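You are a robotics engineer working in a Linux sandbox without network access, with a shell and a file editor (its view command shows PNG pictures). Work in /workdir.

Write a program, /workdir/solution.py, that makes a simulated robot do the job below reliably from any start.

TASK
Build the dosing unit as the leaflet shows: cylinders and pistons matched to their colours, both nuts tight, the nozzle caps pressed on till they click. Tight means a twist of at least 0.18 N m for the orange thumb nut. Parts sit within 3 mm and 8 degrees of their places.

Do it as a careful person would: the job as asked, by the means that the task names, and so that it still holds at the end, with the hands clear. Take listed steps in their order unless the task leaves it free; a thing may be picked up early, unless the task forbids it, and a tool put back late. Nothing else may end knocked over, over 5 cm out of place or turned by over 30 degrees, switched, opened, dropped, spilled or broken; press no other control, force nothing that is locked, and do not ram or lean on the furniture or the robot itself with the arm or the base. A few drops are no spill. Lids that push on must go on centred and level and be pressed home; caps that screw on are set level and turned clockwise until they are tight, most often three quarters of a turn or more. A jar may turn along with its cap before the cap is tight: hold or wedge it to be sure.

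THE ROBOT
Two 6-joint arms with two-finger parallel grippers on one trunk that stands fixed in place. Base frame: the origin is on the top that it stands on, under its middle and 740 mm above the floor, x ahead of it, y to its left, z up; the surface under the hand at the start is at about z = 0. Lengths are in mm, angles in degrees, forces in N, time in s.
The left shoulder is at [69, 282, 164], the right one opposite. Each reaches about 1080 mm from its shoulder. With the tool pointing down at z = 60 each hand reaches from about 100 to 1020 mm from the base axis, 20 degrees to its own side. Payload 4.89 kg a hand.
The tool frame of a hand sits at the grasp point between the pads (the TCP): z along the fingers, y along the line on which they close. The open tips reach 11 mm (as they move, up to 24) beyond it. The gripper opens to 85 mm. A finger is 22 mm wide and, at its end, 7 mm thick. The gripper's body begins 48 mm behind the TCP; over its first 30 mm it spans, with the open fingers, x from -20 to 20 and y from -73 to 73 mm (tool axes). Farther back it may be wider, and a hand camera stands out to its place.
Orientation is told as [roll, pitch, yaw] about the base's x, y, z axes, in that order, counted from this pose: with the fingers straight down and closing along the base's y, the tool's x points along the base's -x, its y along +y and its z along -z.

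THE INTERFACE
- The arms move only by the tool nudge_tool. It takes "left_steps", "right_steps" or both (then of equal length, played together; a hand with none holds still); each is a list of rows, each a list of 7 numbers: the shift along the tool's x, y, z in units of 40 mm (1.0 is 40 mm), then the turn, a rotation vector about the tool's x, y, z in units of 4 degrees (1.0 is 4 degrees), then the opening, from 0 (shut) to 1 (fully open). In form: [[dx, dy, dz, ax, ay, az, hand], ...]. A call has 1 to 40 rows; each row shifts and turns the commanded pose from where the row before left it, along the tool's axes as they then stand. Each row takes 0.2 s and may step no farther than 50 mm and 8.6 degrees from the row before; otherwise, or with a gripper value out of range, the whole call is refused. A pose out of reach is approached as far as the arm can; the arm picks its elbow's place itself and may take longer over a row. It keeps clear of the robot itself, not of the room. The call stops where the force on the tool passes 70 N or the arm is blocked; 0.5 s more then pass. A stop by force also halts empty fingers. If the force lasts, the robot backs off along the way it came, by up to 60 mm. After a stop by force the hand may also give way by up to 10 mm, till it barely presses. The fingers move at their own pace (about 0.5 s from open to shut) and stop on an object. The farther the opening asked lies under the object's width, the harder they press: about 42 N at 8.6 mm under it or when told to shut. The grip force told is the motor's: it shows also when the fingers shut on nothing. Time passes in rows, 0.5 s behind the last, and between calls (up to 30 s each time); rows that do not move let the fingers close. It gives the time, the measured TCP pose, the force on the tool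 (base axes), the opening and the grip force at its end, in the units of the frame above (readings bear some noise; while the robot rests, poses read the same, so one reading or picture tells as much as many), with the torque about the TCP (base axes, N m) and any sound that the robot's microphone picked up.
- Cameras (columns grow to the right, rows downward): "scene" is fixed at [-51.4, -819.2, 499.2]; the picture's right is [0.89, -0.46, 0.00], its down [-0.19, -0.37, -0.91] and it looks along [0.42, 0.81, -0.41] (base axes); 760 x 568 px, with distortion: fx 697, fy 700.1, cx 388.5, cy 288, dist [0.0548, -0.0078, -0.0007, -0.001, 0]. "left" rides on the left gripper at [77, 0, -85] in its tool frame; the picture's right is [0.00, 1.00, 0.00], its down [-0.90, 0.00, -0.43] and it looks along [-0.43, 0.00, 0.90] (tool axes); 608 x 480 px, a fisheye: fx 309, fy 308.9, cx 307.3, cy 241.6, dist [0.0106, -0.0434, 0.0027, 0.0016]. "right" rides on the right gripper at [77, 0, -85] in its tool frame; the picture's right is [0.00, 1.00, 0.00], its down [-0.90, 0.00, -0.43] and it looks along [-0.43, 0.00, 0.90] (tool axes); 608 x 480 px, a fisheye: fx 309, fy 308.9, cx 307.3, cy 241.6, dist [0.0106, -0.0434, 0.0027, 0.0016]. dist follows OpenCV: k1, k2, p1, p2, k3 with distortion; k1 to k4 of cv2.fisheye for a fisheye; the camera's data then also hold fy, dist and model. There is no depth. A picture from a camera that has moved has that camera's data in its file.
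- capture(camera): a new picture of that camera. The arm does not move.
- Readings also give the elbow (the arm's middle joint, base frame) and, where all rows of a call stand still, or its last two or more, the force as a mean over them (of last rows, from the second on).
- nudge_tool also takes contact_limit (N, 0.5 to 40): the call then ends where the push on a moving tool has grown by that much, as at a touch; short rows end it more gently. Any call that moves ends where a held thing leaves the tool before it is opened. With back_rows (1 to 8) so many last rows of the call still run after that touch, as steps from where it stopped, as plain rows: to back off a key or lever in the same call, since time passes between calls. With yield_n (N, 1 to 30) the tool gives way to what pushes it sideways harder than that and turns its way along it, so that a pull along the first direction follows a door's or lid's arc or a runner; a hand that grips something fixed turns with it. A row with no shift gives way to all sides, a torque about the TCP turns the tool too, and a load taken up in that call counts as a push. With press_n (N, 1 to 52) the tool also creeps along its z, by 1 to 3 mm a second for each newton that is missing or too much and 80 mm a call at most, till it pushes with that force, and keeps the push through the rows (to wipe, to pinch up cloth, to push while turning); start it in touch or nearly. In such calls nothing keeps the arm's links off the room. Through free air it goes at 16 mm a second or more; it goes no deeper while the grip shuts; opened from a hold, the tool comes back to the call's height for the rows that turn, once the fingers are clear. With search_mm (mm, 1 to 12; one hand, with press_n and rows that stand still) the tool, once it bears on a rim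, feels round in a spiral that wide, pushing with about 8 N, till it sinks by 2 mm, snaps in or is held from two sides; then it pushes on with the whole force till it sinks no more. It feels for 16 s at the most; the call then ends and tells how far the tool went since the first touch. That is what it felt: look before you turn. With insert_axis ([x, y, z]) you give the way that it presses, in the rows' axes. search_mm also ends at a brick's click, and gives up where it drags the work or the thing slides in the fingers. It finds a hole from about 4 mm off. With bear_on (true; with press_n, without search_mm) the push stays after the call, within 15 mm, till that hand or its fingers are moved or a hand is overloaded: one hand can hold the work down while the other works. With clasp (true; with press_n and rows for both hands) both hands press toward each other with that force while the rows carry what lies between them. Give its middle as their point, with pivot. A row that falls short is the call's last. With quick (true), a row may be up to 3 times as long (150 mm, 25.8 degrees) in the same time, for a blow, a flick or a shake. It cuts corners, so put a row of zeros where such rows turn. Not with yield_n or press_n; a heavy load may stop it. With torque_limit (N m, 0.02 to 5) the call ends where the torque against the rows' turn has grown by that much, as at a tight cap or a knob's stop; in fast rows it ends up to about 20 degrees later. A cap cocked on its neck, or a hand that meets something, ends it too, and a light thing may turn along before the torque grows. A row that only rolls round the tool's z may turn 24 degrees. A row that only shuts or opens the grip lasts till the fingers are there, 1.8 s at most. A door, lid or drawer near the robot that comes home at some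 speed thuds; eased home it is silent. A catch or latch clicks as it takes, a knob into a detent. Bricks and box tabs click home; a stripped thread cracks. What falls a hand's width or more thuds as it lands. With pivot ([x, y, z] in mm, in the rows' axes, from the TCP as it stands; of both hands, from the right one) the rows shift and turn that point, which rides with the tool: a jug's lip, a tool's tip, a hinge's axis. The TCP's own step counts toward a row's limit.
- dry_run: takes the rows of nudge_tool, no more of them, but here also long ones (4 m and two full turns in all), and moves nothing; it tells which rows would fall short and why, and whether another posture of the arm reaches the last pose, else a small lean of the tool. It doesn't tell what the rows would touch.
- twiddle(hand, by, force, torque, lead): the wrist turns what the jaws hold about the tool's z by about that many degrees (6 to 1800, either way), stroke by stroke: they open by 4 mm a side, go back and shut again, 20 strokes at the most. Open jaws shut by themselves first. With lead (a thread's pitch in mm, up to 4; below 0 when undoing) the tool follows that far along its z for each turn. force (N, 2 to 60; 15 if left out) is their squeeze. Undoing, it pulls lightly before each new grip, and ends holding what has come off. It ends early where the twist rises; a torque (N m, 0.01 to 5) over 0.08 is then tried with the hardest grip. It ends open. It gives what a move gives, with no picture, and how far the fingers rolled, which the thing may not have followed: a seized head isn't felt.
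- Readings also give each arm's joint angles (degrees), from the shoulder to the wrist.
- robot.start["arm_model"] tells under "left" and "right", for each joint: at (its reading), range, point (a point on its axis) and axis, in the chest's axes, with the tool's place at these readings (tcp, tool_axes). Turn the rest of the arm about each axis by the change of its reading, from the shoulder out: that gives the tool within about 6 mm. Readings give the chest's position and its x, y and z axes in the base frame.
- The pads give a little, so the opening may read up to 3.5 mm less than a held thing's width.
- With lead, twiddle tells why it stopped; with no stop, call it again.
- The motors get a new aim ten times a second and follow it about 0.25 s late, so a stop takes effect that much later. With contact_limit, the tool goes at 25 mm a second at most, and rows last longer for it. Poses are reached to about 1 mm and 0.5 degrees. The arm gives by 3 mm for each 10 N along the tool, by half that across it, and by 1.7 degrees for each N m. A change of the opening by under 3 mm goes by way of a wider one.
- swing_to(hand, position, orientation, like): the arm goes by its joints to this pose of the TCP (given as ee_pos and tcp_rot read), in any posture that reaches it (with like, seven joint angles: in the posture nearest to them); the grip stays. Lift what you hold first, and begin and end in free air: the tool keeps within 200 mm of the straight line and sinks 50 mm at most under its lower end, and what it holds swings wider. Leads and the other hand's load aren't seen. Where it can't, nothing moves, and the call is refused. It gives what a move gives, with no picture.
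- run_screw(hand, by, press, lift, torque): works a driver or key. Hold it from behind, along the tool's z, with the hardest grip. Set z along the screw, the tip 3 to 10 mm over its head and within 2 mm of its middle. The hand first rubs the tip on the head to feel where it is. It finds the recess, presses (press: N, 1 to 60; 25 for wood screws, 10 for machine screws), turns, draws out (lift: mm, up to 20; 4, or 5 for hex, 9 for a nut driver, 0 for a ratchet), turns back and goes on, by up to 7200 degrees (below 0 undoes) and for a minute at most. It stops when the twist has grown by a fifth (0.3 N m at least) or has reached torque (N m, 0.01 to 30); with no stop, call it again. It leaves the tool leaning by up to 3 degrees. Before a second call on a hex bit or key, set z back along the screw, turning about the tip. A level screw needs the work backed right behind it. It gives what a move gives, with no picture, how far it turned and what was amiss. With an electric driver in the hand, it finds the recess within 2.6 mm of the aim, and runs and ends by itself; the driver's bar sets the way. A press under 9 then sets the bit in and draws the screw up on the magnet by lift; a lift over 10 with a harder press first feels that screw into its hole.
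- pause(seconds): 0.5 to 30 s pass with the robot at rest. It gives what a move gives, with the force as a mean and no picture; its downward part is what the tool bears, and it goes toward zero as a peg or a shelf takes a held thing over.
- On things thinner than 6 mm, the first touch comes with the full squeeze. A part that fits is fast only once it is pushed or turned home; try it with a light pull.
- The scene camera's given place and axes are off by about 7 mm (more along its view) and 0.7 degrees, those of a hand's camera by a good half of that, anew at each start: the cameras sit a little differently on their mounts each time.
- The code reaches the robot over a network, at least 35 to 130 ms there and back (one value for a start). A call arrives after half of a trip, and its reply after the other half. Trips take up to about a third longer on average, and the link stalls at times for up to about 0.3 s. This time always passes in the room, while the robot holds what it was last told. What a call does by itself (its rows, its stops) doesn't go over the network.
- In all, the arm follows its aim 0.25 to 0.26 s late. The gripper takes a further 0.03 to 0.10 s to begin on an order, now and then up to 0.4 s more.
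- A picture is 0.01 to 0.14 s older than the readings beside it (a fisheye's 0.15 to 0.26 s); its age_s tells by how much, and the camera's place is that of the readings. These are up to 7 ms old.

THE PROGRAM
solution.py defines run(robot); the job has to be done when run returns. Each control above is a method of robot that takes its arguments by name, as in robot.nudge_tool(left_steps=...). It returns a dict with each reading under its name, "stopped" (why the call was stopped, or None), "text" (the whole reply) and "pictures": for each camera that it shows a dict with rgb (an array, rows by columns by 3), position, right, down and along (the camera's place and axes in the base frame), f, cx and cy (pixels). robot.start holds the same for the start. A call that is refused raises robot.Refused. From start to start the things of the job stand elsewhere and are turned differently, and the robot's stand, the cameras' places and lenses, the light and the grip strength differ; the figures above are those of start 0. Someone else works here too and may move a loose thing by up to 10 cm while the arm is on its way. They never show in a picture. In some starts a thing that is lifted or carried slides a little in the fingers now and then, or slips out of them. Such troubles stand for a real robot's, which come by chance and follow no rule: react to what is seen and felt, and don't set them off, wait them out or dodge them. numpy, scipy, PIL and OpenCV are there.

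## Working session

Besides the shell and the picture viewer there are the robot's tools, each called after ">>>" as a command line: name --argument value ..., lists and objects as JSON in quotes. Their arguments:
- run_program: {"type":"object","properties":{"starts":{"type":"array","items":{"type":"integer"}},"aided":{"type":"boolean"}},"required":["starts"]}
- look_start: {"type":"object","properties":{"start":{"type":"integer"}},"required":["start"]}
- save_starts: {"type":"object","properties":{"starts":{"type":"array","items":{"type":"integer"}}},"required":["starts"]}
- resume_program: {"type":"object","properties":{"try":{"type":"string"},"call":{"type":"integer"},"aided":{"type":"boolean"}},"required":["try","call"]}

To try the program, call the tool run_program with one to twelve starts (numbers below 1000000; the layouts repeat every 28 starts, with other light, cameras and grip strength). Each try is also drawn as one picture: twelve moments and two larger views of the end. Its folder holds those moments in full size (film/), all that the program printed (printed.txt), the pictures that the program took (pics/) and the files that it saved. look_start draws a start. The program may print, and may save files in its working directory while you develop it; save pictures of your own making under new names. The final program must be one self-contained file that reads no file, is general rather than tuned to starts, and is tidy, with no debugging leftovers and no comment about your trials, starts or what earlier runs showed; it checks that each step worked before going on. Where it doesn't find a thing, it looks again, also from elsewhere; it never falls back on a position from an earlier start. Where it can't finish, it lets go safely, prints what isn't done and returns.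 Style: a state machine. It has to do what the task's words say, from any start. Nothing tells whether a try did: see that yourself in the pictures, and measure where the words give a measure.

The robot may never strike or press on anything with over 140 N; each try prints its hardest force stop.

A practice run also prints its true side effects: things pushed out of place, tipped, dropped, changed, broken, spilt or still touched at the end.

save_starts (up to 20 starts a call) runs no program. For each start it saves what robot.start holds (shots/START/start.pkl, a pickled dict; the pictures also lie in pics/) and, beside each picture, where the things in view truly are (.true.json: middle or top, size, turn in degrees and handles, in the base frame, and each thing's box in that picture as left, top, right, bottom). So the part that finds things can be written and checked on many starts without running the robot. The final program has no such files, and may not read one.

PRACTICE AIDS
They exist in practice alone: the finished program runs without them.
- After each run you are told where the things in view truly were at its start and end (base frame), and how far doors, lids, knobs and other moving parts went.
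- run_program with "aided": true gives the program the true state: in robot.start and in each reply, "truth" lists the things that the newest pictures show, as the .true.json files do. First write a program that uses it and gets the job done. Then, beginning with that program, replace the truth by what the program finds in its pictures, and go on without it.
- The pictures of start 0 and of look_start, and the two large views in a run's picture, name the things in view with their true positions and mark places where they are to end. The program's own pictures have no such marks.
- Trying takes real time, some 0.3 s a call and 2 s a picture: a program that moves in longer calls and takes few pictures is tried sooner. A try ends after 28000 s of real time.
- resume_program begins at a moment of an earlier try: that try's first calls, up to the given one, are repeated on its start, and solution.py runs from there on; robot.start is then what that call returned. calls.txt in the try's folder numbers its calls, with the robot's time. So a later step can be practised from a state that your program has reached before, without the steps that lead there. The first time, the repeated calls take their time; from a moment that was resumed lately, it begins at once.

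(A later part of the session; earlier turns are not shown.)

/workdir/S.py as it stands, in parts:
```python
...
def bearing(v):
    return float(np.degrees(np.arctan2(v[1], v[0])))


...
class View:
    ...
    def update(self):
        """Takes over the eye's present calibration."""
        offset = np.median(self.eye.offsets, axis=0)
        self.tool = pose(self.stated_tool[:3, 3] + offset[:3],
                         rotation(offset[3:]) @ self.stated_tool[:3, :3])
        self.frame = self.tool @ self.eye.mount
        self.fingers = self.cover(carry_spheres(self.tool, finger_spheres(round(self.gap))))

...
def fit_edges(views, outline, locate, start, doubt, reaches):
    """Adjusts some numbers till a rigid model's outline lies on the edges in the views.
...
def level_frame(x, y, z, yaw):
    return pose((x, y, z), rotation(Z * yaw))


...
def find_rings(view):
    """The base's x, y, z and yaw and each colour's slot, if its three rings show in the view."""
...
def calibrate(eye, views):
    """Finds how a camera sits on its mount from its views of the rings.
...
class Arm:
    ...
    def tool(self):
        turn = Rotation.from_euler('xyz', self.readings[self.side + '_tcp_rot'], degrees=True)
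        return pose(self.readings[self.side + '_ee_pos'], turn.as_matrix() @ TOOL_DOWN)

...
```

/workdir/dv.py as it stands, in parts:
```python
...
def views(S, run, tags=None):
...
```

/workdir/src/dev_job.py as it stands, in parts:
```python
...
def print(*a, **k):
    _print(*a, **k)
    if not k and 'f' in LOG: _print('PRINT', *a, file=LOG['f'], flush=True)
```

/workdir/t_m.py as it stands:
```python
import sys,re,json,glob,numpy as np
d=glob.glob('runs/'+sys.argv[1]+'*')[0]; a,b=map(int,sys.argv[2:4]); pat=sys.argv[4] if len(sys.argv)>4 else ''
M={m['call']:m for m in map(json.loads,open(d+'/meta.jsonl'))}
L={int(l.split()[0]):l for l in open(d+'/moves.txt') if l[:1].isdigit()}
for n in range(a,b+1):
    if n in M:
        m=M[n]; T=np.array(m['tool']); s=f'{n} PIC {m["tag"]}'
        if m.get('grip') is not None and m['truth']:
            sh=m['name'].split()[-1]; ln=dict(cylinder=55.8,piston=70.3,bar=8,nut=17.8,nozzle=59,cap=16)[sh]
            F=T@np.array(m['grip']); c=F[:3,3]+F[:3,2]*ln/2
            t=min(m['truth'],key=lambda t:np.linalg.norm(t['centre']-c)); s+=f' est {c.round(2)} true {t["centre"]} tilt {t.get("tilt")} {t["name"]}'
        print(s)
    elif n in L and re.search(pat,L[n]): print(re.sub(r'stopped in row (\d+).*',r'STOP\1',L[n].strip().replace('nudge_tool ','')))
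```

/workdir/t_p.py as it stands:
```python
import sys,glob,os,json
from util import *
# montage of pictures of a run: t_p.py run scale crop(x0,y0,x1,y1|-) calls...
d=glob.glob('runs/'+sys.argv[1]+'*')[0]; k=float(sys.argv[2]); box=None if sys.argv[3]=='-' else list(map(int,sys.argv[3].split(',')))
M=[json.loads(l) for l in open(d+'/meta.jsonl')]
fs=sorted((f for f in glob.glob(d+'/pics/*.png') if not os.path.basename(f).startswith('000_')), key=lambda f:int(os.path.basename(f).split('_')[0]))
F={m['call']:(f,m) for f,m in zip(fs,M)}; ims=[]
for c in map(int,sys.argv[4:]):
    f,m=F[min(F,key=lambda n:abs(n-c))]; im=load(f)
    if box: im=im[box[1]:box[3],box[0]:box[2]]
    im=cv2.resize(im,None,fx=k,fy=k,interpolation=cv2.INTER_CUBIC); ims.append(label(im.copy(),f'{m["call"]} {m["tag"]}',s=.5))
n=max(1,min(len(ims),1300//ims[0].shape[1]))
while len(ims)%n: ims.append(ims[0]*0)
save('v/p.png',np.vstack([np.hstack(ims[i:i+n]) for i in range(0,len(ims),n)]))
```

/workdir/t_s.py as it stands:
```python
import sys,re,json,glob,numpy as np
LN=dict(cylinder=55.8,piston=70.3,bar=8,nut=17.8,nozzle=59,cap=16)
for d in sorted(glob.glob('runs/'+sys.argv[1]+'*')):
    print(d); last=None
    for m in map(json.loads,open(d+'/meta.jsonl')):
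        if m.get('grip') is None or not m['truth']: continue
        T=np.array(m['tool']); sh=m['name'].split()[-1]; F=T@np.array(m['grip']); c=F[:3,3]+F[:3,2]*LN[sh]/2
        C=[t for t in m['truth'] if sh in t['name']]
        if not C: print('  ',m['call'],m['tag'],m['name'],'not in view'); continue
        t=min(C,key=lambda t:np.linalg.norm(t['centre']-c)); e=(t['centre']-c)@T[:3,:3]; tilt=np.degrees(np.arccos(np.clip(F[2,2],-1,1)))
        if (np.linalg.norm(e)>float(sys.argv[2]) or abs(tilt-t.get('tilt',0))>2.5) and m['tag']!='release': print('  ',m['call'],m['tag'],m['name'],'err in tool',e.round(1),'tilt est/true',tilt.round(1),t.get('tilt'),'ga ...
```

```bash
cd /workdir && python3 t_s.py 017 2.5 2>&1 | cut -c1-150 | head -70; python3 t_m.py 017_start2818 251 268 | cut -c1-230
```

```text
runs/017_start2814
runs/017_start2815
   257 recover nozzle err in tool [-78.4 -58.9 -39.2] tilt est/true 89.5 0 gap 0.0
   275 recover nozzle err in tool [-3.   9.  48.2] tilt est/true 89.9 90 gap 0.0
runs/017_start2816
   87 check_hold red cylinder err in tool [-0.3  0.1  3.9] tilt est/true 0.1 0 gap 29.5
   160 check_hold nut err in tool [ 0.6  0.4 -4.1] tilt est/true 0.0 1 gap 26.9
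   250 check_hold nozzle err in tool [-0.4  0.3 -1.2] tilt est/true 90.2 87 gap 15.5
   265 check_hold nozzle err in tool [-1.6 -0.2  2.7] tilt est/true 0.6 2 gap 15.5
   268 check_hold nozzle err in tool [-1.1  0.3  3.1] tilt est/true 0.6 2 gap 15.5
   272 check_hold nozzle err in tool [-1.1 -0.5  3. ] tilt est/true 0.7 2 gap 15.5
   276 check_hold nozzle err in tool [-1.9 -0.3  2.4] tilt est/true 0.6 2 gap 15.5
runs/017_start2817
runs/017_start2818
   261 check_hold nozzle err in tool [-3.2  0.4  8. ] tilt est/true 0.0 9 gap 15.7
runs/017_start2819
   245 grasp nozzle err in tool [ 0.3 -0.5 -2.1] tilt est/true 90.1 95 gap 16.4
   248 check_hold nozzle err in tool [ 0.8 -0.9 -2.1] tilt est/true 89.9 95 gap 15.9
runs/017_start2820
   59 check_hold yellow cylinder err in tool [ 2.4 -0.2 17.1] tilt est/true 0.4 0 gap 29.5
   65 check_hold yellow cylinder err in tool [ 5.1 -0.2  6.4] tilt est/true 0.6 5 gap 29.5
   69 check_hold yellow cylinder err in tool [ 5.5  0.  -1.8] tilt est/true 0.3 7 gap 29.5
   73 check_hold yellow cylinder err in tool [ 6.8 -0.1 -1.5] tilt est/true 0.0 9 gap 29.5
   80 check_hold yellow cylinder err in tool [ 6.9 -0.5 -1.7] tilt est/true 0.0 12 gap 29.5
   84 check_hold yellow cylinder err in tool [ 8.5 -0.5 -2. ] tilt est/true 0.1 14 gap 29.5
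   88 check_hold yellow cylinder err in tool [ 9.8 -0.  -2.8] tilt est/true 0.1 16 gap 29.5
   94 check_hold yellow cylinder err in tool [10.6 -0.3 -3.6] tilt est/true 0.0 19 gap 29.5
   98 check_hold yellow cylinder err in tool [11.4 -0.1 -3.1] tilt est/true 0.1 21 gap 29.5
   100 recover yellow cylinder err in tool [11.4 -0.5 -3.8] tilt est/true 0.1 21 gap 29.5
   103 check_hold yellow cylinder err in tool [ 9.4  0.4 -0.5] tilt est/true 0.0 16 gap 29.2
runs/017_start2821
   182 check_hold nut err in tool [ 0.6 -0.  -1. ] tilt est/true 0.3 3 gap 28.5
runs/017_start2822
   169 grasp nut err in tool [-0.2 -0.1 -1.1] tilt est/true 0.0 4 gap 28.8
   172 check_hold nut err in tool [-0.3 -0.1 -0.5] tilt est/true 0.3 4 gap 28.8
   188 grasp nut err in tool [-0.   0.  -0.1] tilt est/true 0.0 3 gap 28.5
   191 check_hold nut err in tool [ 0.  -0.3 -0.6] tilt est/true 0.2 3 gap 28.5
runs/017_start2823
   153 grasp drive bar err in tool [ 0.1 -0.2 -0. ] tilt est/true 7.7 0 gap 26.7
   156 check_hold drive bar err in tool [ 0.3  0.4 -0.2] tilt est/true 0.0 8 gap 26.7
   253 recover nozzle err in tool [-0.6 -2.7 48.9] tilt est/true 90.0 90 gap 0.0
runs/017_start2824
runs/017_start2826
   260 grasp nozzle err in tool [ 0.7 -0.3 -1.1] tilt est/true 89.8 94 gap 15.9
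   263 check_hold nozzle err in tool [ 0.9 -0.7 -2. ] tilt est/true 89.8 94 gap 15.9
251 PIC release
252 hover right 26 t 808.5 [399.0, -501.3, 398.5] [0.0, -0.2, -29.9] F [-0.2, -0.7, -0.1] M [-0.01, 0.02, 0.03] gap 23.6 0.0
253 hover left 21 t 813.4 [424.7, 177.8, 79.7] [-0.1, 24.8, -90.9] F [-0.8, -0.4, -0.2] M [-0.02, 0.01, -0.03] gap 29.9 0.0
254 PIC hover
255 grasp left 6 t 815.6 [423.1, 180.3, 63.5] [-0.1, 24.8, -91.3] F [0.3, -0.3, -0.2] M [0.02, 0.01, 0.01] gap 29.9 0.0
256 grasp left 9 t 818.0 [424.1, 180.8, 27.5] [0.0, 25.1, -90.9] F [-0.5, -0.4, -0.1] M [0.0, 0.03, -0.02] gap 29.9 0.1
257 grasp left 1 t 819.0 [424.1, 180.7, 27.6] [0.0, 25.1, -90.9] F [0.7, 0.2, 0.4] M [-0.01, -0.04, 0.0] gap 15.7 39.1
258 PIC grasp est [424.37 198.17   7.9 ] true [424.0, 198.0, 8.0] tilt 90 filling nozzle
259 transfer left 7 t 821.1 [423.0, 181.3, 76.7] [0.0, 25.1, -90.9] F [-0.6, 0.9, 0.2] M [0.03, 0.0, 0.02] gap 15.7 38.6
260 transfer left 36 t 829.1 [338.5, -1.0, 138.9] [0.2, -65.0, -15.4] F [1.0, 0.3, 0.2] M [-0.01, -0.02, -0.03] gap 15.7 38.9
261 PIC check_hold est [357.55  -6.15 121.47] true [366.0, -8.0, 121.0] tilt 9 filling nozzle
262 insert left 6 t 831.1 [337.6, -0.4, 119.3] [0.2, -64.9, -15.4] F [0.1, 0.7, 0.0] M [0.0, 0.02, 0.01] gap 15.7 38.2
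263 insert left 2 t 832.2 [337.6, -0.5, 118.2] [0.2, -64.9, -15.4] F [0.2, -0.5, -1.0] M [-0.03, -0.02, -0.02] gap 15.7 38.7
264 insert left 18 t 836.4 [338.2, -1.8, 94.1] [0.2, -64.9, -14.9] F [0.2, 0.0, -0.5] M [0.01, 0.02, -0.01] gap 15.0 38.8
265 release left 1 t 837.4 [338.2, -1.8, 94.1] [0.1, -64.9, -14.9] F [0.0, -0.1, 0.5] M [0.01, 0.01, 0.03] gap 24.6 0.1
266 release left 7 t 839.4 [337.1, -0.8, 142.2] [0.2, -64.9, -14.9] F [-0.2, -0.3, 0.2] M [0.0, 0.0, -0.01] gap 24.6 0.0
267 PIC release
268 release left 23 t 845.1 [402.4, 499.8, 397.5] [-0.2, 0.1, 29.8] F [0.6, 0.3, 0.4] M [-0.01, 0.0, 0.0] gap 24.6 0.1
```

```bash
cd /workdir && python3 t_p.py 017_start2818 1.05 100,60,500,420 253 258 260 265 268 272 && python3 - <<'E'
import json
for l in open('/workdir/runs/017_start2818/meta.jsonl'):
    m=json.loads(l)
    if 236<m['call']<285: print(m['call'],m['tag'],m['gap'],[(t['centre'],t['tilt'],t['yaw']) for t in m['truth'] if 'filling' in t['name'] and abs(t['centre'][2]-62)>1])
E
```

```text
237 release 24.6 [([489.0, -198.0, 8.0], 90, -75.0)]
239 hover 30.4 [([489.0, -198.0, 8.0], 90, -75.0)]
243 grasp 16.0 [([489.0, -197.0, 8.0], 90, -75.0)]
246 check_hold 16.0 [([420.0, 198.0, 33.0], 90, 0.0)]
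251 release 23.6 [([424.0, 198.0, 8.0], 90, 0.0)]
254 hover 29.9 [([424.0, 198.0, 8.0], 90, 0.0)]
258 grasp 15.7 [([424.0, 198.0, 8.0], 90, -1.0)]
261 check_hold 15.7 [([366.0, -8.0, 121.0], 9, 44.0)]
267 release 24.6 [([360.0, 41.0, 36.0], 91, 19.0)]
270 release 85.3 [([360.0, 41.0, 36.0], 91, 19.0)]
272 release 85.3 [([360.0, 41.0, 36.0], 91, 19.0)]
274 release 85.3 [([360.0, 41.0, 36.0], 91, 19.0)]
277 find 84.8 [([360.0, 41.0, 36.0], 91, 19.0)]
279 find 84.8 [([360.0, 41.0, 36.0], 91, 19.0)]
281 find 84.8 [([360.0, 41.0, 36.0], 91, 19.0)]
283 find 84.8 [([360.0, 41.0, 36.0], 91, 19.0)]
```

View /workdir/v/p.png

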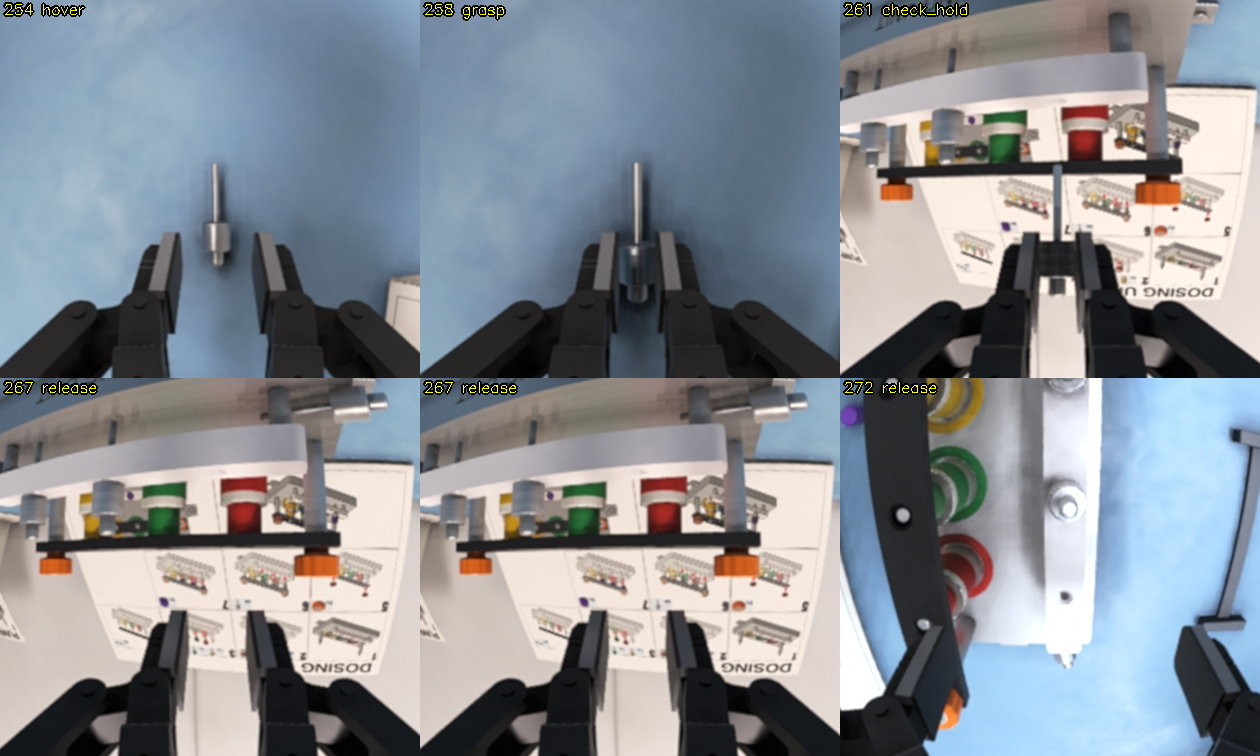

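```bash
cd /workdir && grep -h -c "" runs/017*/log.txt | tr '\n' ' '; grep "   hold" runs/017*/log.txt | sed 's/runs.017_start//' | cut -c1-110; echo; grep -v "lead\|^   [a-z ]* (array" runs/017_start2820/log.txt | cut -c1-150 | sed -n '1,200p' | grep -v "^recheck\|^   seat.*share 0.[6-9]" | head -80
```

```text
106 135 126 114 190 112 170 140 121 139 127 117 2815/log.txt:   hold cap [ 0.29  0.44 -2.38] 0.6
2816/log.txt:   hold red cylinder [ 0.06  0.06 -3.99] 0.74
2816/log.txt:   hold nut [-0.25  0.14 -9.01] 0.35
2816/log.txt:   hold cap [-0.02 -0.11 -1.64] 0.74
2816/log.txt:   hold cap [ 0.27  0.44 -2.66] 0.61
2817/log.txt:   hold cap [ 0.32  0.21 -1.7 ] 0.72
2818/log.txt:   hold nozzle [-0.4   0.81 -2.  ] 0.77
2818/log.txt:   hold nozzle [ 0.31  0.01 -2.92] 0.48
2820/log.txt:   hold yellow cylinder [ -0.53   0.45 -10.61] 0.52
2820/log.txt:   hold yellow cylinder [ 0.56 -0.53 -8.23] 0.54
2820/log.txt:   hold yellow cylinder [-0.17 -0.05 -0.72] 0.44
2820/log.txt:   hold yellow cylinder [-0.65  0.4  -0.39] 0.45
2820/log.txt:   hold yellow cylinder [-0.53  0.28 -0.81] 0.39
2820/log.txt:   hold yellow cylinder [-0.26  0.09 -1.12] 0.3
2820/log.txt:   hold yellow cylinder [-0.62  0.42 -0.82] 0.35
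2820/log.txt:   hold yellow cylinder [-0.24 -0.52 -3.82] 0.31
2821/log.txt:   hold cap [ 0.44  0.57 -1.83] 0.72
2822/log.txt:   hold nozzle [ 0.23  0.18 -1.99] 0.57
2822/log.txt:   hold cap [ 0.25  0.02 -1.62] 0.68
2823/log.txt:   hold cap [ 0.31  0.04 -2.53] 0.51
2824/log.txt:   hold nozzle [-0.26  0.82 -1.99] 0.79
2824/log.txt:   hold cap [ 0.11  0.22 -1.52] 0.55
2826/log.txt:   hold nozzle [-0.34  0.3  -1.78] 0.74

10 [ -1.6    6.74   9.86   0.01  -0.41   0.25 426.92  40.03  -0.02   0.09] 0.20406008742239784
10 [  0.32  -0.79   8.98  -0.43   0.34  -0.14 424.94  40.14  -0.02  -0.02] 0.15472257744046908
   (survey took 75s cpu)
base [424.94  40.14   0.  ] -0.01763886011093459 wall 747.0 strangers 10
== t91 call 50 yellow cylinder [408.4  238.66  39.15] left c2 slant 0 g14/8 lift 0.0 to [424.92 -13.86  12.  ]
   hold yellow cylinder [ -0.53   0.45 -10.61] 0.52
insert yellow cylinder nudge 0 0 height 21.6 lift 0.0 off [ 2.92 -2.78] 
   hold yellow cylinder [ 0.56 -0.53 -8.23] 0.54
    68 nudge_tool stopped in row 11 (left hand): the force on the tool changed by as much as was asked; the commanded pose now l [424.5, -14.0, 103.9]
insert yellow cylinder nudge 0 0 height 14.3 lift 0.0 off [0.04 0.09] 
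    72 nudge_tool stopped in row 12 (left hand): the force on the tool changed by as much as was asked; the commanded pose now l [427.8, -16.6, 103.2]
insert yellow cylinder nudge 2.5 0 height 13.6 lift 0.0 off [ 2.96 -2.89] 
   hold yellow cylinder [-0.17 -0.05 -0.72] 0.44
    79 nudge_tool stopped in row 11 (left hand): the force on the tool changed by as much as was asked; the commanded pose now l [423.1, -12.5, 104.0]
insert yellow cylinder nudge -2.5 0 height 14.4 lift 0.0 off [-1.65  1.3 ] 
   hold yellow cylinder [-0.65  0.4  -0.39] 0.45
    83 nudge_tool stopped in row 11 (left hand): the force on the tool changed by as much as was asked; the commanded pose now l [426.3, -13.6, 103.7]
insert yellow cylinder nudge 0 2 height 14.1 lift 0.0 off [1.36 0.2 ] 
    87 nudge_tool stopped in row 11 (left hand): the force on the tool changed by as much as was asked; the commanded pose now l [423.8, -14.7, 104.0]
insert yellow cylinder nudge 0 -2 height 14.4 lift 0.0 off [-0.95 -1.09] 
   hold yellow cylinder [-0.53  0.28 -0.81] 0.39
    93 nudge_tool stopped in row 11 (left hand): the force on the tool changed by as much as was asked; the commanded pose now l [428.5, -17.2, 102.2]
insert yellow cylinder nudge 4.5 0 height 12.6 lift 0.0 off [ 3.85 -3.49] 
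   hold yellow cylinder [-0.26  0.09 -1.12] 0.3
    97 nudge_tool stopped in row 11 (left hand): the force on the tool changed by as much as was asked; the commanded pose now l [420.9, -10.9, 104.7]
insert yellow cylinder nudge -4.5 0 height 15.1 lift 0.0 off [-3.85  2.71] 
   hold yellow cylinder [-0.62  0.42 -0.82] 0.35
!! SETBACK in insert: the yellow cylinder does not go into its place
PRINT insert: the yellow cylinder does not go into its place
** recover done t198 call 100
   hold yellow cylinder [-0.24 -0.52 -3.82] 0.31
insert yellow cylinder nudge 0 0 height 2.1 lift 0 off [-0.61 -0.17] 
== t212 call 109 yellow cylinder [392.84 243.03  39.15] left c3 slant 15 g14/8 lift 0.0 to [424.92 -13.86  12.  ]
insert yellow cylinder nudge 0 0 height 0.2 lift 0.0 off [ 0.68 -0.81] 
   seat yellow cylinder shift [0.4  0.94 2.07] share 0.53 True
== t239 call 124 green cylinder [180.9   64.63  39.15] left c2 slant 0 g14/8 lift 0.0 to [424.94  40.14  12.  ]
PRINT the green cylinder is not where it was seen
** find done t256 call 132
== t256 call 132 green cylinder [124.43 145.19  39.15] left c3 slant 0 g14/8 lift 0.0 to [424.94  40.14  12.  ]
insert green cylinder nudge 0 0 height 0.3 lift 0.0 off [ 0.97 -0.44] 
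== t285 call 149 red cylinder [206.1  129.49  39.15] left c3 slant 0 g14/8 lift 0.0 to [424.95  94.14  12.  ]
insert red cylinder nudge 0 0 height 0.1 lift 0.0 off [ 0.87 -0.87] 
== t310 call 163 yellow piston [199.62 -89.83  55.6 ] right c4 slant 0 g14/8 lift 6.0 to [424.92 -13.86  22.  ]
insert yellow piston nudge 0 0 height 6.2 lift 6.0 off [ 0.15 -0.79] 
== t340 call 178 green piston [ 308.15 -125.03   55.6 ] right c4 slant 0 g14/8 lift 6.0 to [424.94  40.14  22.  ]
insert green piston nudge 0 0 height 6.1 lift 6.0 off [ 0.48 -0.15] 
== t365 call 193 red piston [330.09  36.25  55.6 ] left c6 slant 0 g14/8 lift 6.0 to [424.95  94.14  22.  ]
insert red piston nudge 0 0 height 6.0 lift 6.0 off [ 0.25 -0.94] 
== t403 call 210 drive bar [263.86 111.23  15.26] left c4 slant 0 g14/8 lift 0.0 to [424.94  40.14  87.  ]
insert drive bar nudge 0 0 height 0.2 lift 0.0 off [ 0.24 -0.7 ] 
== t426 call 224 nut [301.65 276.79  11.7 ] left c4 slant 0 g14/8 lift 0.0 to [424.97 138.14  95.  ]
insert nut nudge 0 0 height 9.2 lift 0.0 off [1.38 0.1 ] 
    243 nudge_tool stopped in row 7 (left hand): the force on the tool changed by as much as was asked; the commanded pose now li [425.5, 138.0, 131.0
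insert nut nudge 0 0 height 8.3 lift 0.0 off [ 0.58 -0.5 ] 
    249 nudge_tool stopped in row 9 (left hand): the force on the tool changed by as much as was asked; the commanded pose now li [425.0, 136.5, 128.1
insert nut nudge 2.5 0 height 5.4 lift 0.0 off [ 0.13 -1.95] 
    250 twiddle None [424.5, 137.9, 126.1] 41.7 
    252 twiddle None [424.4, 138.1, 124.2] 41.7 
    254 twiddle the twist at the wrist rose to the torque asked for [424.6, 138.9, 125.2] 41.0 
   seat nut shift [ 0.59 -0.75  0.01] share 0.35 True
PRINT the nut did not stay in its place
** find done t634 call 263
== t634 call 263 nut [513.24 308.08  11.7 ] left c3 slant 0 g14/8 lift 0.0 to [424.91 -57.86  95.  ]
insert nut nudge 0 0 height 8.2 lift 0.0 off [ 0.69 -0.71] 
    278 nudge_tool stopped in row 8 (left hand): the force on the tool changed by as much as was asked; the commanded pose now li [424.6, -58.2, 130.6
insert nut nudge 0 0 height 7.7 lift 0.0 off [-0.31 -1.16] 
    282 nudge_tool stopped in row 9 (left hand): the force on the tool changed by as much as was asked; the commanded pose now li [424.7, -59.3, 128.4
insert nut nudge 2.5 0 height 5.5 lift 0.0 off [-0.16 -2.02] 
    283 twiddle None [424.3, -57.9, 126.8] 41.1 
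    285 twiddle None [424.8, -58.1, 125.4] 41.1 
    287 twiddle the twist at the wrist rose to the torque asked for [425.1, -58.2, 125.1] 41.1 
   seat nut shift [-0.08 -0.04 -0.74] share 0.52 True
** find done t885 call 319
== t885 call 319 nut [424.97 138.14 107.12] left c3 slant 0 g14/8 lift 0.0 to [424.97 138.14  95.  ]
insert nut nudge 0 0 height 0.3 lift 0.0 off [-0.01 -0.  ] 
    328 twiddle the twist at the wrist rose to the torque asked for [425.0, 137.9, 122.4] 41.1 
== t916 call 331 nozzle [ 245.06 -234.06    7.9 ] right c18 slant -45 g14/8 lift 15.0 to [356.95  94.17  32.  ]
   other nozzle 0.96 0.56 [ 245.77 -233.66    7.9 ] [ 0.59 -0.81  0.  ]
insert nozzle nudge 0 0 height 15.2 lift 15.0 off [-0.08 -0.22] 
== t952 call 348 nozzle [ 481.62 -223.46    7.9 ] right c20 slant -65 g14/8 lift 12.0 to [356.92 -13.83  32.  ]
```

```bash
cd /workdir && grep -v "^   [a-z ]* (array" runs/017_start2824/log.txt | cut -c1-150 | grep -n "yellow cyl\|\*\*\|PRINT" | head -30; cat src/m2_edges.py | sed -n 1,75p
```

```text
3:   lead yellow cylinder 1.16 [420.25 190.48  39.15] [ 0. -0.  1.]
22:== t95 call 50 yellow cylinder [420.25 190.48  39.15] left c2 slant 0 g14/8 lift 0.0 to [ 425.08 -113.91   12.  ]
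23:recheck yellow cylinder -0.18 0.01 [420.82 190.84  39.15] [ 0. -0.  1.]
24:PRINT the yellow cylinder is not where it was seen
25:   lead yellow cylinder 1.16 [435.28 248.46  39.15] [ 0. -0.  1.]
26:== t128 call 52 yellow cylinder [435.28 248.46  39.15] left c2 slant 0 g14/8 lift 0.0 to [ 425.08 -113.91   12.  ]
27:recheck yellow cylinder -0.14 0.12 [435.41 248.86  39.15] [ 0. -0.  1.]
28:PRINT the yellow cylinder is not where it was seen
29:   lead yellow cylinder 1.18 [441.11 271.01  39.15] [ 0. -0.  1.]
30:== t131 call 54 yellow cylinder [441.11 271.01  39.15] left c2 slant 0 g14/8 lift 0.0 to [ 425.08 -113.91   12.  ]
31:recheck yellow cylinder 0.97 0.9 [441.14 271.14  39.15] [ 0. -0.  1.]
32:insert yellow cylinder nudge 0 0 height 0.0 lift 0.0 off [ 0.07 -0.74] 
33:   seat yellow cylinder shift [-0.32 -0.19 -0.06] share 0.76 True
111:PRINT The dosing unit is built.
112:** finish done t957 call 328


# ---------------------------------------------------------------- fitting models to edges

def snap_to_edges(view, points, tangents, reach):
    """Finds the picture's edge within reach pixels across each point of a model's outline.

    Gives the edges' pixels, the directions across them and a weight for each.
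    """
    pixels = view.project(points)
    along = unit(view.project(points + 0.1 * tangents) - pixels)
    normals = np.stack([-along[:, 1], along[:, 0]], 1)
    steps = np.arange(-reach - 1, reach + 1.01, 0.25)
    strips = (pixels[:, None] + steps[:, None] * normals[:, None]).astype(np.float32)
    shades = cv2.remap(view.image, strips[..., 0], strips[..., 1], cv2.INTER_CUBIC,
                       borderMode=cv2.BORDER_REPLICATE)
    slope = norm(shades[:, 4:] - shades[:, :-4]) / np.sqrt(shades.mean((1, 2)).clip(0) + 5)[:, None]
    steps = steps[3:-3]
    before, here, after = slope[:, :-2], slope[:, 1:-1], slope[:, 2:]
    peaks = np.sqrt(here) * (here >= before) * (here >= after) * np.exp(-0.7 * (steps / reach) ** 2)
    best = np.arange(len(points)), peaks.argmax(1)
    bend = np.minimum(before[best] - 2 * here[best] + after[best], -1e-6)
    offsets = steps[best[1]] + 0.125 * np.clip((before[best] - after[best]) / bend, -2, 2)
    weights = np.clip(here[best] / 0.9 - 0.2, 0, 1) * (peaks[best] > 0)
    weights *= view.labels_at(points) != HIDDEN
    return pixels + offsets[:, None] * normals, normals, weights


def sharpness(views, outline, frame):
    """How well a model's outline in some frame lies on edges in the views, up to 1."""
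    marks = [np.zeros(5)]
    for view in views:
        points, tangents = outline(view, frame)
        if len(points):
            edges, _, weights = snap_to_edges(view, carry(frame, points), tangents @ frame[:3, :3].T, 3)
            marks.append(np.sqrt(weights) * np.exp(-(norm(edges - view.project(carry(frame, points))) / 2) ** 2))
    return np.concatenate(marks).mean()


def fit_edges(views, outline, locate, start, doubt, reaches):
    """Adjusts some numbers till a rigid model's outline lies on the edges in the views.

    outline(view, frame) gives the points and tangents that show, in the model's frame, and
    locate(numbers) gives that frame. doubt tells how far each number may stray from its start.
    Gives the numbers, and the share of the outline that found its edge.
    """
    start = np.asarray(start, float)
    numbers, share = start, 0.0
    for reach in reaches:
        frame, found = locate(numbers), []
        for view in views:
            points, tangents = outline(view, frame)
            shown = view.labels_at(carry(frame, points)) != HIDDEN
            if shown.any():
                edges = snap_to_edges(view, carry(frame, points[shown]), tangents[shown] @ frame[:3, :3].T, reach)
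                found.append((view, points[shown], *edges))
        if not found:
            break

        def misses(trial):
            frame = locate(trial)
            return np.concatenate([((view.project(carry(frame, points)) - edges) * normals).sum(1)
                                   for view, points, edges, normals, _ in found])

        weights = np.concatenate([item[-1] for item in found])
        slack = max(0.5, reach / 4)

        def residuals(trial):
            miss = misses(trial) / slack
            return np.r_[np.sign(miss) * np.sqrt(weights * np.log1p(miss ** 2)), (trial - start) / doubt]

        numbers = least_squares(residuals, numbers, x_scale=np.minimum(doubt, 3), diff_step=None,
                                xtol=1e-4, max_nfev=15).x
        share = float(np.mean((np.abs(misses(numbers)) < 0.8) * (weights > 0.15)))
    return numbers, share
```

```bash
cd /workdir && grep -n "seat nut\|seat nozzle\|lead nut\|nozzle" runs/017_start2820/log.txt | cut -c1-130 | sed -n 1,60p; sed -n 76,151p src/m2_edges.py; for d in runs/015* runs/017*; do echo $d $(grep "^10 \[\|^[0-9]* \[" $d/log.txt | tr -d '[]' | awk '{printf "%s %s %s %s r%.2f | ", $8,$9,$10,$11,$12}'); done | cut -c6-
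```

```text
12:   lead nut 1.12 [301.65 276.79  11.7 ] [ 0. -0.  1.]
13:   lead nut 1.0 [513.24 308.08  11.7 ] [0. 0. 1.]
17:   lead nozzle 1.1 [ 334.19 -260.92    7.9 ] [-0.53  0.85  0.  ]
18:   lead nozzle 1.02 [ 245.06 -234.06    7.9 ] [ 0.6 -0.8  0. ]
19:   lead nozzle 0.9 [ 481.62 -223.46    7.9 ] [ 0.22 -0.98  0.  ]
31:   nozzle (array([ 334.19, -260.92,    7.9 ]), array([-0.53,  0.85,  0.  ]))
32:   nozzle (array([ 245.06, -234.06,    7.9 ]), array([ 0.6, -0.8,  0. ]))
33:   nozzle (array([ 481.62, -223.46,    7.9 ]), array([ 0.22, -0.98,  0.  ]))
110:   seat nut shift [ 0.51 -0.01  3.25] share 0.8 True
111:   seat nut shift [ 0.59 -0.75  0.01] share 0.35 True
124:   seat nut shift [ 0.67 -0.16  2.82] share 0.84 True
125:   seat nut shift [-0.08 -0.04 -0.74] share 0.52 True
126:   seat nut shift [ 0.92 -1.29  0.42] share 0.94 True
131:   seat nut shift [ 1.03 -0.27  1.98] share 0.83 True
132:== t916 call 331 nozzle [ 245.06 -234.06    7.9 ] right c18 slant -45 g14/8 lift 15.0 to [356.95  94.17  32.  ]
133:recheck nozzle 0.88 0.58 [ 245.59 -234.11    7.9 ] [ 0.62 -0.78  0.  ]
134:   other nozzle 0.96 0.56 [ 245.77 -233.66    7.9 ] [ 0.59 -0.81  0.  ]
135:insert nozzle nudge 0 0 height 15.2 lift 15.0 off [-0.08 -0.22] 
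136:   seat nozzle shift [ 0.28 -0.14 -0.44] share 0.71 True
137:== t952 call 348 nozzle [ 481.62 -223.46    7.9 ] right c20 slant -65 g14/8 lift 12.0 to [356.92 -13.83  32.  ]
138:recheck nozzle 0.96 0.62 [ 481.39 -224.04    7.9 ] [ 0.18 -0.98  0.  ]
139:insert nozzle nudge 0 0 height 11.4 lift 12.0 off [0.61 0.33] 
140:   seat nozzle shift [ 0.56 -0.3   0.16] share 0.79 True
142:== t986 call 362 nozzle [ 334.19 -260.92    7.9 ] right c10 slant 90 g14/8 lift 0.0 to [345.  332.    7.9]
143:recheck nozzle 0.77 0.87 [ 334.25 -260.99    7.9 ] [-0.53  0.85  0.  ]
144:insert nozzle nudge 0 0 height -0.0 lift 0.0 off [0.38 0.72] 
145:recheck nozzle 0.03 0.49 [345.65 290.37   7.9 ] [-0.06 -1.    0.  ]
146:   lead nozzle 0.89 [350.55 290.6    7.9 ] [-0.06 -1.    0.  ]
148:== t1048 call 386 nozzle [350.55 290.6    7.9 ] left c18 slant -45 g14/8 lift 15.0 to [356.94  40.17  32.  ]
149:recheck nozzle 0.99 0.66 [351.03 291.57   7.9 ] [-0.06 -1.    0.  ]
150:insert nozzle nudge 0 0 height 16.2 lift 15.0 off [-0.16 -0.19] 
151:   seat nozzle shift [-0.14 -0.06 17.41] share 0.48 True
152:   seat nozzle shift [ 0.15 -0.28 10.33] share 0.5 True
153:PRINT the nozzle did not stay in its place
155:   seat nozzle shift [-0.26 -0.62  1.11] share 0.66 True


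# ---------------------------------------------------------------- the unit's base

PITCH, PLATE_TOP, RING_RADIUS = 54.0, 28.2, 23.25
POST_Y, POST_TOP, STUD_TOP = 98.0, 87.0, 104.0
RAIL_X, RAIL_TOP, RAIL_MOUTH = -68.0, 66.0, 3.7


def level_frame(x, y, z, yaw):
    return pose((x, y, z), rotation(Z * yaw))


def ring_outline(view, frame):
    rims = [circle(np.array([0, slot * PITCH, PLATE_TOP]), Z, RING_RADIUS) for slot in (-1, 0, 1)]
    points, outward = (np.concatenate(part) for part in zip(*rims))
    painted = np.isin(view.labels_at(carry(frame, points - 3 * outward)), list(COLOUR_NAMES))
    return points[painted], np.cross(Z, outward[painted])


def find_rings(view):
    """The base's x, y, z and yaw and each colour's slot, if its three rings show in the view."""
    xs, ys = np.arange(120, 760, 2.0), np.arange(-440, 440, 2.0)
    cells = lattice(xs, ys, [PLATE_TOP])
    labels = view.labels_at(cells).reshape(len(xs), len(ys))
    radius = 2 * np.hypot(*np.mgrid[-14:15, -14:15])
    ring = (radius > 17.5) & (radius < 23)
    beside = (radius < 15) | ((radius > 25) & (radius < 28))
    pattern = ring / ring.sum() - beside / beside.sum()
    centres = {}
    for colour in COLOUR_NAMES:
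        match = cv2.filter2D((labels == colour).astype(np.float32), -1, pattern)
        if match.max() < 0.45:
            return None
        centres[colour] = cells[match.argmax()]
    first, middle, last = sorted(centres, key=lambda colour: centres[colour][1])
    step = (centres[last] - centres[first]) / 2
    if abs(norm(step) - PITCH) > 5 or norm(centres[first] + step - centres[middle]) > 5:
        return None
    return np.r_[centres[middle][:2], 0, bearing(step) - 90], {first: -1, middle: 0, last: 1}


def calibrate(eye, views):
    """Finds how a camera sits on its mount from its views of the rings.

    Gives the base's frame as this arm sees it and each colour's slot, or None.
    """
    edges, slots, start = [], None, None
    for view in views:
        view.update()
        rings = find_rings(view)
        if rings is None:
            continue
        start, slots = rings
        numbers, share = fit_edges([view], ring_outline, lambda n: level_frame(*n), start, [20, 20, 20, 5], (4, 2))
        frame = level_frame(*numbers)
        points, tangents = ring_outline(view, frame)
        if share > 0.6 and len(points) > 50:
            edges.append((view, points, *snap_to_edges(view, carry(frame, points), tangents @ frame[:3, :3].T, 1.5)))
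    if len(edges) < 4:
        return None

    def residuals(numbers):
        eye.correction, (x, y, yaw, swell) = numbers[:6], numbers[6:]
        misses = []
        for view, points, pixels, normals, weights in edges:
            view.frame = view.tool @ eye.mount
            miss = view.project(carry(level_frame(x, y, 0, yaw), points)) - pixels
            misses.append(((miss * normals).sum(1) + swell) * weights)
        return np.concatenate(misses)

    numbers = least_squares(residuals, np.r_[eye.correction, start[[0, 1, 3]], 0]).x
    fit = least_squares(residuals, numbers, loss='soft_l1', f_scale=0.3)
    spread = np.median(np.abs(residuals(fit.x)))
    log(len(edges), fit.x, spread)  # DEV
    return (level_frame(*fit.x[6:8], 0, fit.x[8]), slots) if spread < 0.5 else None
015_start2801 424.8 -60.1 -0.02 0.03 r0.20 | 425.05 -60.03 0.03 0.09 r0.17 |
015_start2802 324.83 39.96 -0.03 0.02 r0.16 | 325.01 39.97 0.04 0.04 r0.15 |
015_start2804 374.82 40.03 0.01 0.1 r0.15 | 374.77 40.18 0.04 0.05 r0.14 |
015_start2805 425.01 -59.96 -0.02 0.04 r0.17 | 425.04 -60.03 0.02 0.03 r0.16 |
015_start2806 424.89 -60.06 -0.04 0.13 r0.16 | 425.07 -60.07 0. 0.05 r0.16 |
015_start2807 374.97 -9.95 -0.03 0. r0.16 | 375.02 -10.06 0.05 0. r0.16 |
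015_start2808 324.95 39.75 -0.05 0.06 r0.14 | 324.9 40.03 -0.04 -0.08 r0.16 |
015_start2809 375.19 -59.86 -0. 0.11 r0.15 | 374.99 -59.81 0.05 0.08 r0.16 |
015_start2810 425.04 -60.08 -0.1 0.15 r0.18 | 424.95 -60.11 -0.02 0.01 r0.15 |
015_start2811 324.93 -110. -0.04 0.09 r0.16 | 324.97 -110.02 0.05 0.09 r0.14 |
015_start2812 424.93 -110.1 -0.04 -0.02 r0.22 | 425.09 -109.9 -0. 0.09 r0.17 |
015_start2813 374.61 -110.19 0.09 0.07 r0.22 | 374.94 -109.97 -0.07 -0.03 r0.18 |
017_start2814 424.82 39.9 -0.08 0.09 r0.17 | 424.8 40.05 0.03 0.12 r0.15 |
017_start2815 375.02 -10.1 -0.03 -0.01 r0.17 | 374.87 -10.09 -0.02 -0.02 r0.18 |
017_start2816 425.16 -59.75 -0.07 0.05 r0.18 | 424.79 -60.05 0.01 0.1 r0.15 |
017_start2817 374.95 -110. -0.06 0.06 r0.15 | 374.88 -110.15 0.08 0.02 r0.16 |
017_start2818 424.98 -60.11 -0.02 -0.02 r0.19 | 424.9 -60.09 -0.03 -0.09 r0.22 |
017_start2819 375.06 -160. -0.02 0.06 r0.17 | 374.95 -159.95 -0.07 0.1 r0.15 |
017_start2820 426.92 40.03 -0.02 0.09 r0.20 | 424.94 40.14 -0.02 -0.02 r0.15 |
017_start2821 425.04 -159.87 -0.05 0.03 r0.18 | 425.04 -159.91 0.06 0.11 r0.16 |
017_start2822 424.9 -109.98 -0.03 0.11 r0.15 | 424.87 -110.07 0.03 0.05 r0.15 |
017_start2823 424.95 -9.93 -0.03 0.14 r0.17 | 424.91 -10.02 0.02 0.02 r0.18 |
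017_start2824 425.09 -60.15 -0.05 0.04 r0.16 | 425.02 -59.91 0.06 -0.11 r0.19 |
017_start2826 425.15 -60.09 -0. -0.01 r0.16 | 425. -60.09 -0.03 0.06 r0.16 |
```

```bash
cd /workdir && cat > t_cal.py <<'E'
import S,dv,sys
from S import *
run=sys.argv[1]
V=dv.views(S,run,('survey',))
for side in ('left','right'):
    W=[v for v in V if v.side==side]
    r=calibrate(W[0].eye,W); base=r[0]
    print(np.array(W[0].eye.offsets).round(2))
    for v in W:
        v.update()
        n0=np.r_[base[:3,3],bearing(base[:3,0])]
        fr=find_rings(v)
        n,share=fit_edges([v],ring_outline,lambda n:level_frame(*n),n0,[20,20,20,5],(4,2))
        print(side,v.meta['call'],v.tool[:3,3].round(0),fr is not None,(n-n0).round(2),round(share,2))
E
python3 t_cal.py 017_start2820; python3 t_m.py 017_start2820 1 26 | cut -c1-110
```

```text
10 [ -1.6    6.74   9.86   0.01  -0.41   0.25 426.92  40.03  -0.02   0.09] 0.20406008742239784
[[ 2.54 -0.03  1.47  0.05  0.05  0.  ]
 [ 2.92 -0.01  1.79 -0.01  0.08  0.07]
 [ 2.85  0.36  1.58  0.09  0.04  0.06]
 [ 2.48  0.48  1.57  0.02  0.08  0.09]
 [-0.31  2.14  1.68  0.03  0.06  0.08]
 [ 0.72  2.01  1.74  0.    0.12  0.07]
 [ 0.64  2.5   1.62  0.07  0.11  0.04]
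 [ 2.67  0.23  1.7  -0.02  0.02  0.04]
 [ 0.94 -1.53  1.55 -0.02  0.12  0.08]
 [ 1.57  0.38  2.25 -0.01  0.04  0.04]
 [ 2.64  0.15  1.57  0.03  0.04  0.03]]
left 6 [331. 371. 329.] True [-0.24  1.23  1.47  0.11] 0.97
left 8 [469. 342. 329.] True [-0.19  1.16  0.83 -0.06] 1.0
left 10 [469. 109. 332.] True [-0.1  -0.13  0.29 -0.02] 1.0
left 12 [289.  90. 330.] True [-0.29 -0.3   0.44 -0.1 ] 1.0
left 14 [214. 148. 329.] False [-0.59 -0.26  0.92  0.06] 1.0
left 16 [421.  38. 240.] True [ 0.07 -0.18  0.31  0.01] 1.0
left 18 [422.  39. 150.] True [ 0.   -0.34  0.44  0.02] 1.0
left 20 [410.  41. 140.] True [-0.3   0.52  0.7  -0.01] 1.0
left 22 [422.  43. 150.] True [-0.25  0.19  0.79 -0.01] 1.0
left 24 [341.  41. 190.] True [ 0.29 -0.13  0.76  0.02] 1.0
left 26 [339.  40. 331.] True [-0.41  0.19  0.42 -0.06] 1.0
10 [  0.32  -0.79   8.98  -0.43   0.34  -0.14 424.94  40.14  -0.02  -0.02] 0.15472257744046908
[[-0.55  0.95  1.26 -0.04  0.1   0.04]
 [-0.34  0.7   1.07  0.06  0.09  0.07]
 [-0.57  0.9   0.85  0.06  0.11  0.07]
 [-0.63  0.71  1.15  0.04 -0.01  0.11]
 [-0.34  0.61  1.15  0.06  0.08  0.06]
 [-0.33  0.56  1.27 -0.05  0.09  0.07]
 [-0.4   0.89  1.19  0.06  0.06  0.08]
 [-0.5   1.03  0.74  0.03  0.07  0.09]
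 [-0.28  0.4   1.28  0.03  0.08  0.05]
 [-0.62  0.97  0.8   0.04  0.06  0.1 ]
 [-0.49  0.8   1.02  0.07  0.06  0.02]]
right 29 [ 330. -370.  330.] True [-0.34 -0.69  1.11 -0.05] 1.0
right 31 [ 470. -340.  330.] True [-0.09  0.08 -0.06  0.09] 1.0
right 33 [ 470. -111.  332.] True [ 0.22  0.17 -0.52  0.08] 1.0
right 35 [288. -91. 330.] True [-0.75 -0.32  0.7   0.13] 1.0
right 37 [ 210. -150.  331.] False [-0.64  0.06  0.25 -0.04] 1.0
right 39 [422.  42. 239.] True [ 0.05 -0.05 -0.49  0.03] 1.0
right 41 [422.  43. 150.] True [ 0.08 -0.02 -0.07 -0.  ] 1.0
right 43 [412.  44. 140.] True [-0.19 -0.02  0.18 -0.03] 1.0
right 45 [422.  42. 150.] True [-0.04  0.08 -0.05 -0.01] 1.0
right 47 [342.  44. 190.] True [ 0.17 -0.04  0.03  0.12] 1.0
right 49 [340.  43. 330.] True [ 0.23 -0.24 -0.53  0.08] 1.0
1 survey left 7 t 2.0 [492.5, 458.6, 400.4] [0.0, 0.0, 0.0] F [0.8, 0.3, 0.0] M [0.01, 0.03, -0.04] gap 85.0 0
2 survey left 9 t 4.4 [401.4, 502.3, 397.5] [-0.3, 0.1, 29.9] F [-0.4, 0.2, 0.1] M [-0.01, 0.01, 0.0] gap 85.0
3 survey right 6 t 6.2 [463.5, -105.1, 400.0] [0.0, 0.0, 0.0] F [0.1, -0.4, -0.6] M [0.0, 0.01, 0.01] gap 85.3
4 survey right 15 t 9.8 [401.5, -502.4, 396.3] [-0.1, -0.2, -29.7] F [-0.1, -0.8, -0.2] M [0.03, -0.01, 0.03] 
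5 survey left 9 t 12.2 [331.2, 370.4, 328.9] [0.3, -0.2, 0.2] F [-0.4, -0.7, -0.1] M [0.01, 0.02, 0.01] gap 85
6 PIC survey
7 survey left 9 t 14.7 [469.3, 341.2, 328.7] [-0.1, 0.3, -0.2] F [0.2, 0.1, -0.3] M [0.01, 0.03, -0.01] gap 85
8 PIC survey
9 survey left 11 t 17.6 [469.6, 108.6, 331.5] [0.1, -0.2, 0.3] F [0.6, 0.2, 0.2] M [0.0, -0.04, -0.01] gap 85.
10 PIC survey
11 survey left 10 t 20.2 [288.8, 89.7, 330.2] [-0.2, 0.2, -0.1] F [-0.7, 0.1, -0.4] M [0.0, -0.01, -0.02] gap 
12 PIC survey
13 survey left 21 t 25.2 [211.0, 150.2, 329.3] [-0.1, 0.0, 120.0] F [-0.4, -0.8, 0.5] M [0.03, -0.02, -0.01] g
14 PIC survey
15 survey left 11 t 28.2 [419.0, 39.9, 240.0] [0.2, -0.2, 90.0] F [0.8, 0.2, -0.1] M [-0.02, 0.0, -0.03] gap 8
16 PIC survey
17 survey left 8 t 30.5 [420.4, 41.0, 149.8] [-0.1, -0.2, 90.0] F [-0.4, 0.2, -0.5] M [-0.01, 0.01, -0.02] gap
18 PIC survey
19 survey left 17 t 34.6 [410.3, 40.9, 140.1] [-0.3, -0.2, -0.2] F [0.9, -0.2, 0.4] M [0.0, -0.01, 0.02] gap 8
20 PIC survey
21 survey left 17 t 38.7 [420.0, 41.1, 150.4] [-0.3, -0.2, -89.9] F [-0.4, 0.5, 1.3] M [0.0, 0.02, -0.04] gap 
22 PIC survey
23 survey left 17 t 42.8 [339.9, 41.1, 190.4] [0.0, -30.2, 0.0] F [-0.1, 0.2, -0.1] M [0.01, 0.03, -0.01] gap 
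24 PIC survey
25 survey left 9 t 45.3 [339.4, 40.1, 330.9] [0.0, -0.2, 0.1] F [1.0, 0.1, 0.0] M [0.01, 0.01, 0.02] gap 85.0 
26 PIC survey
```

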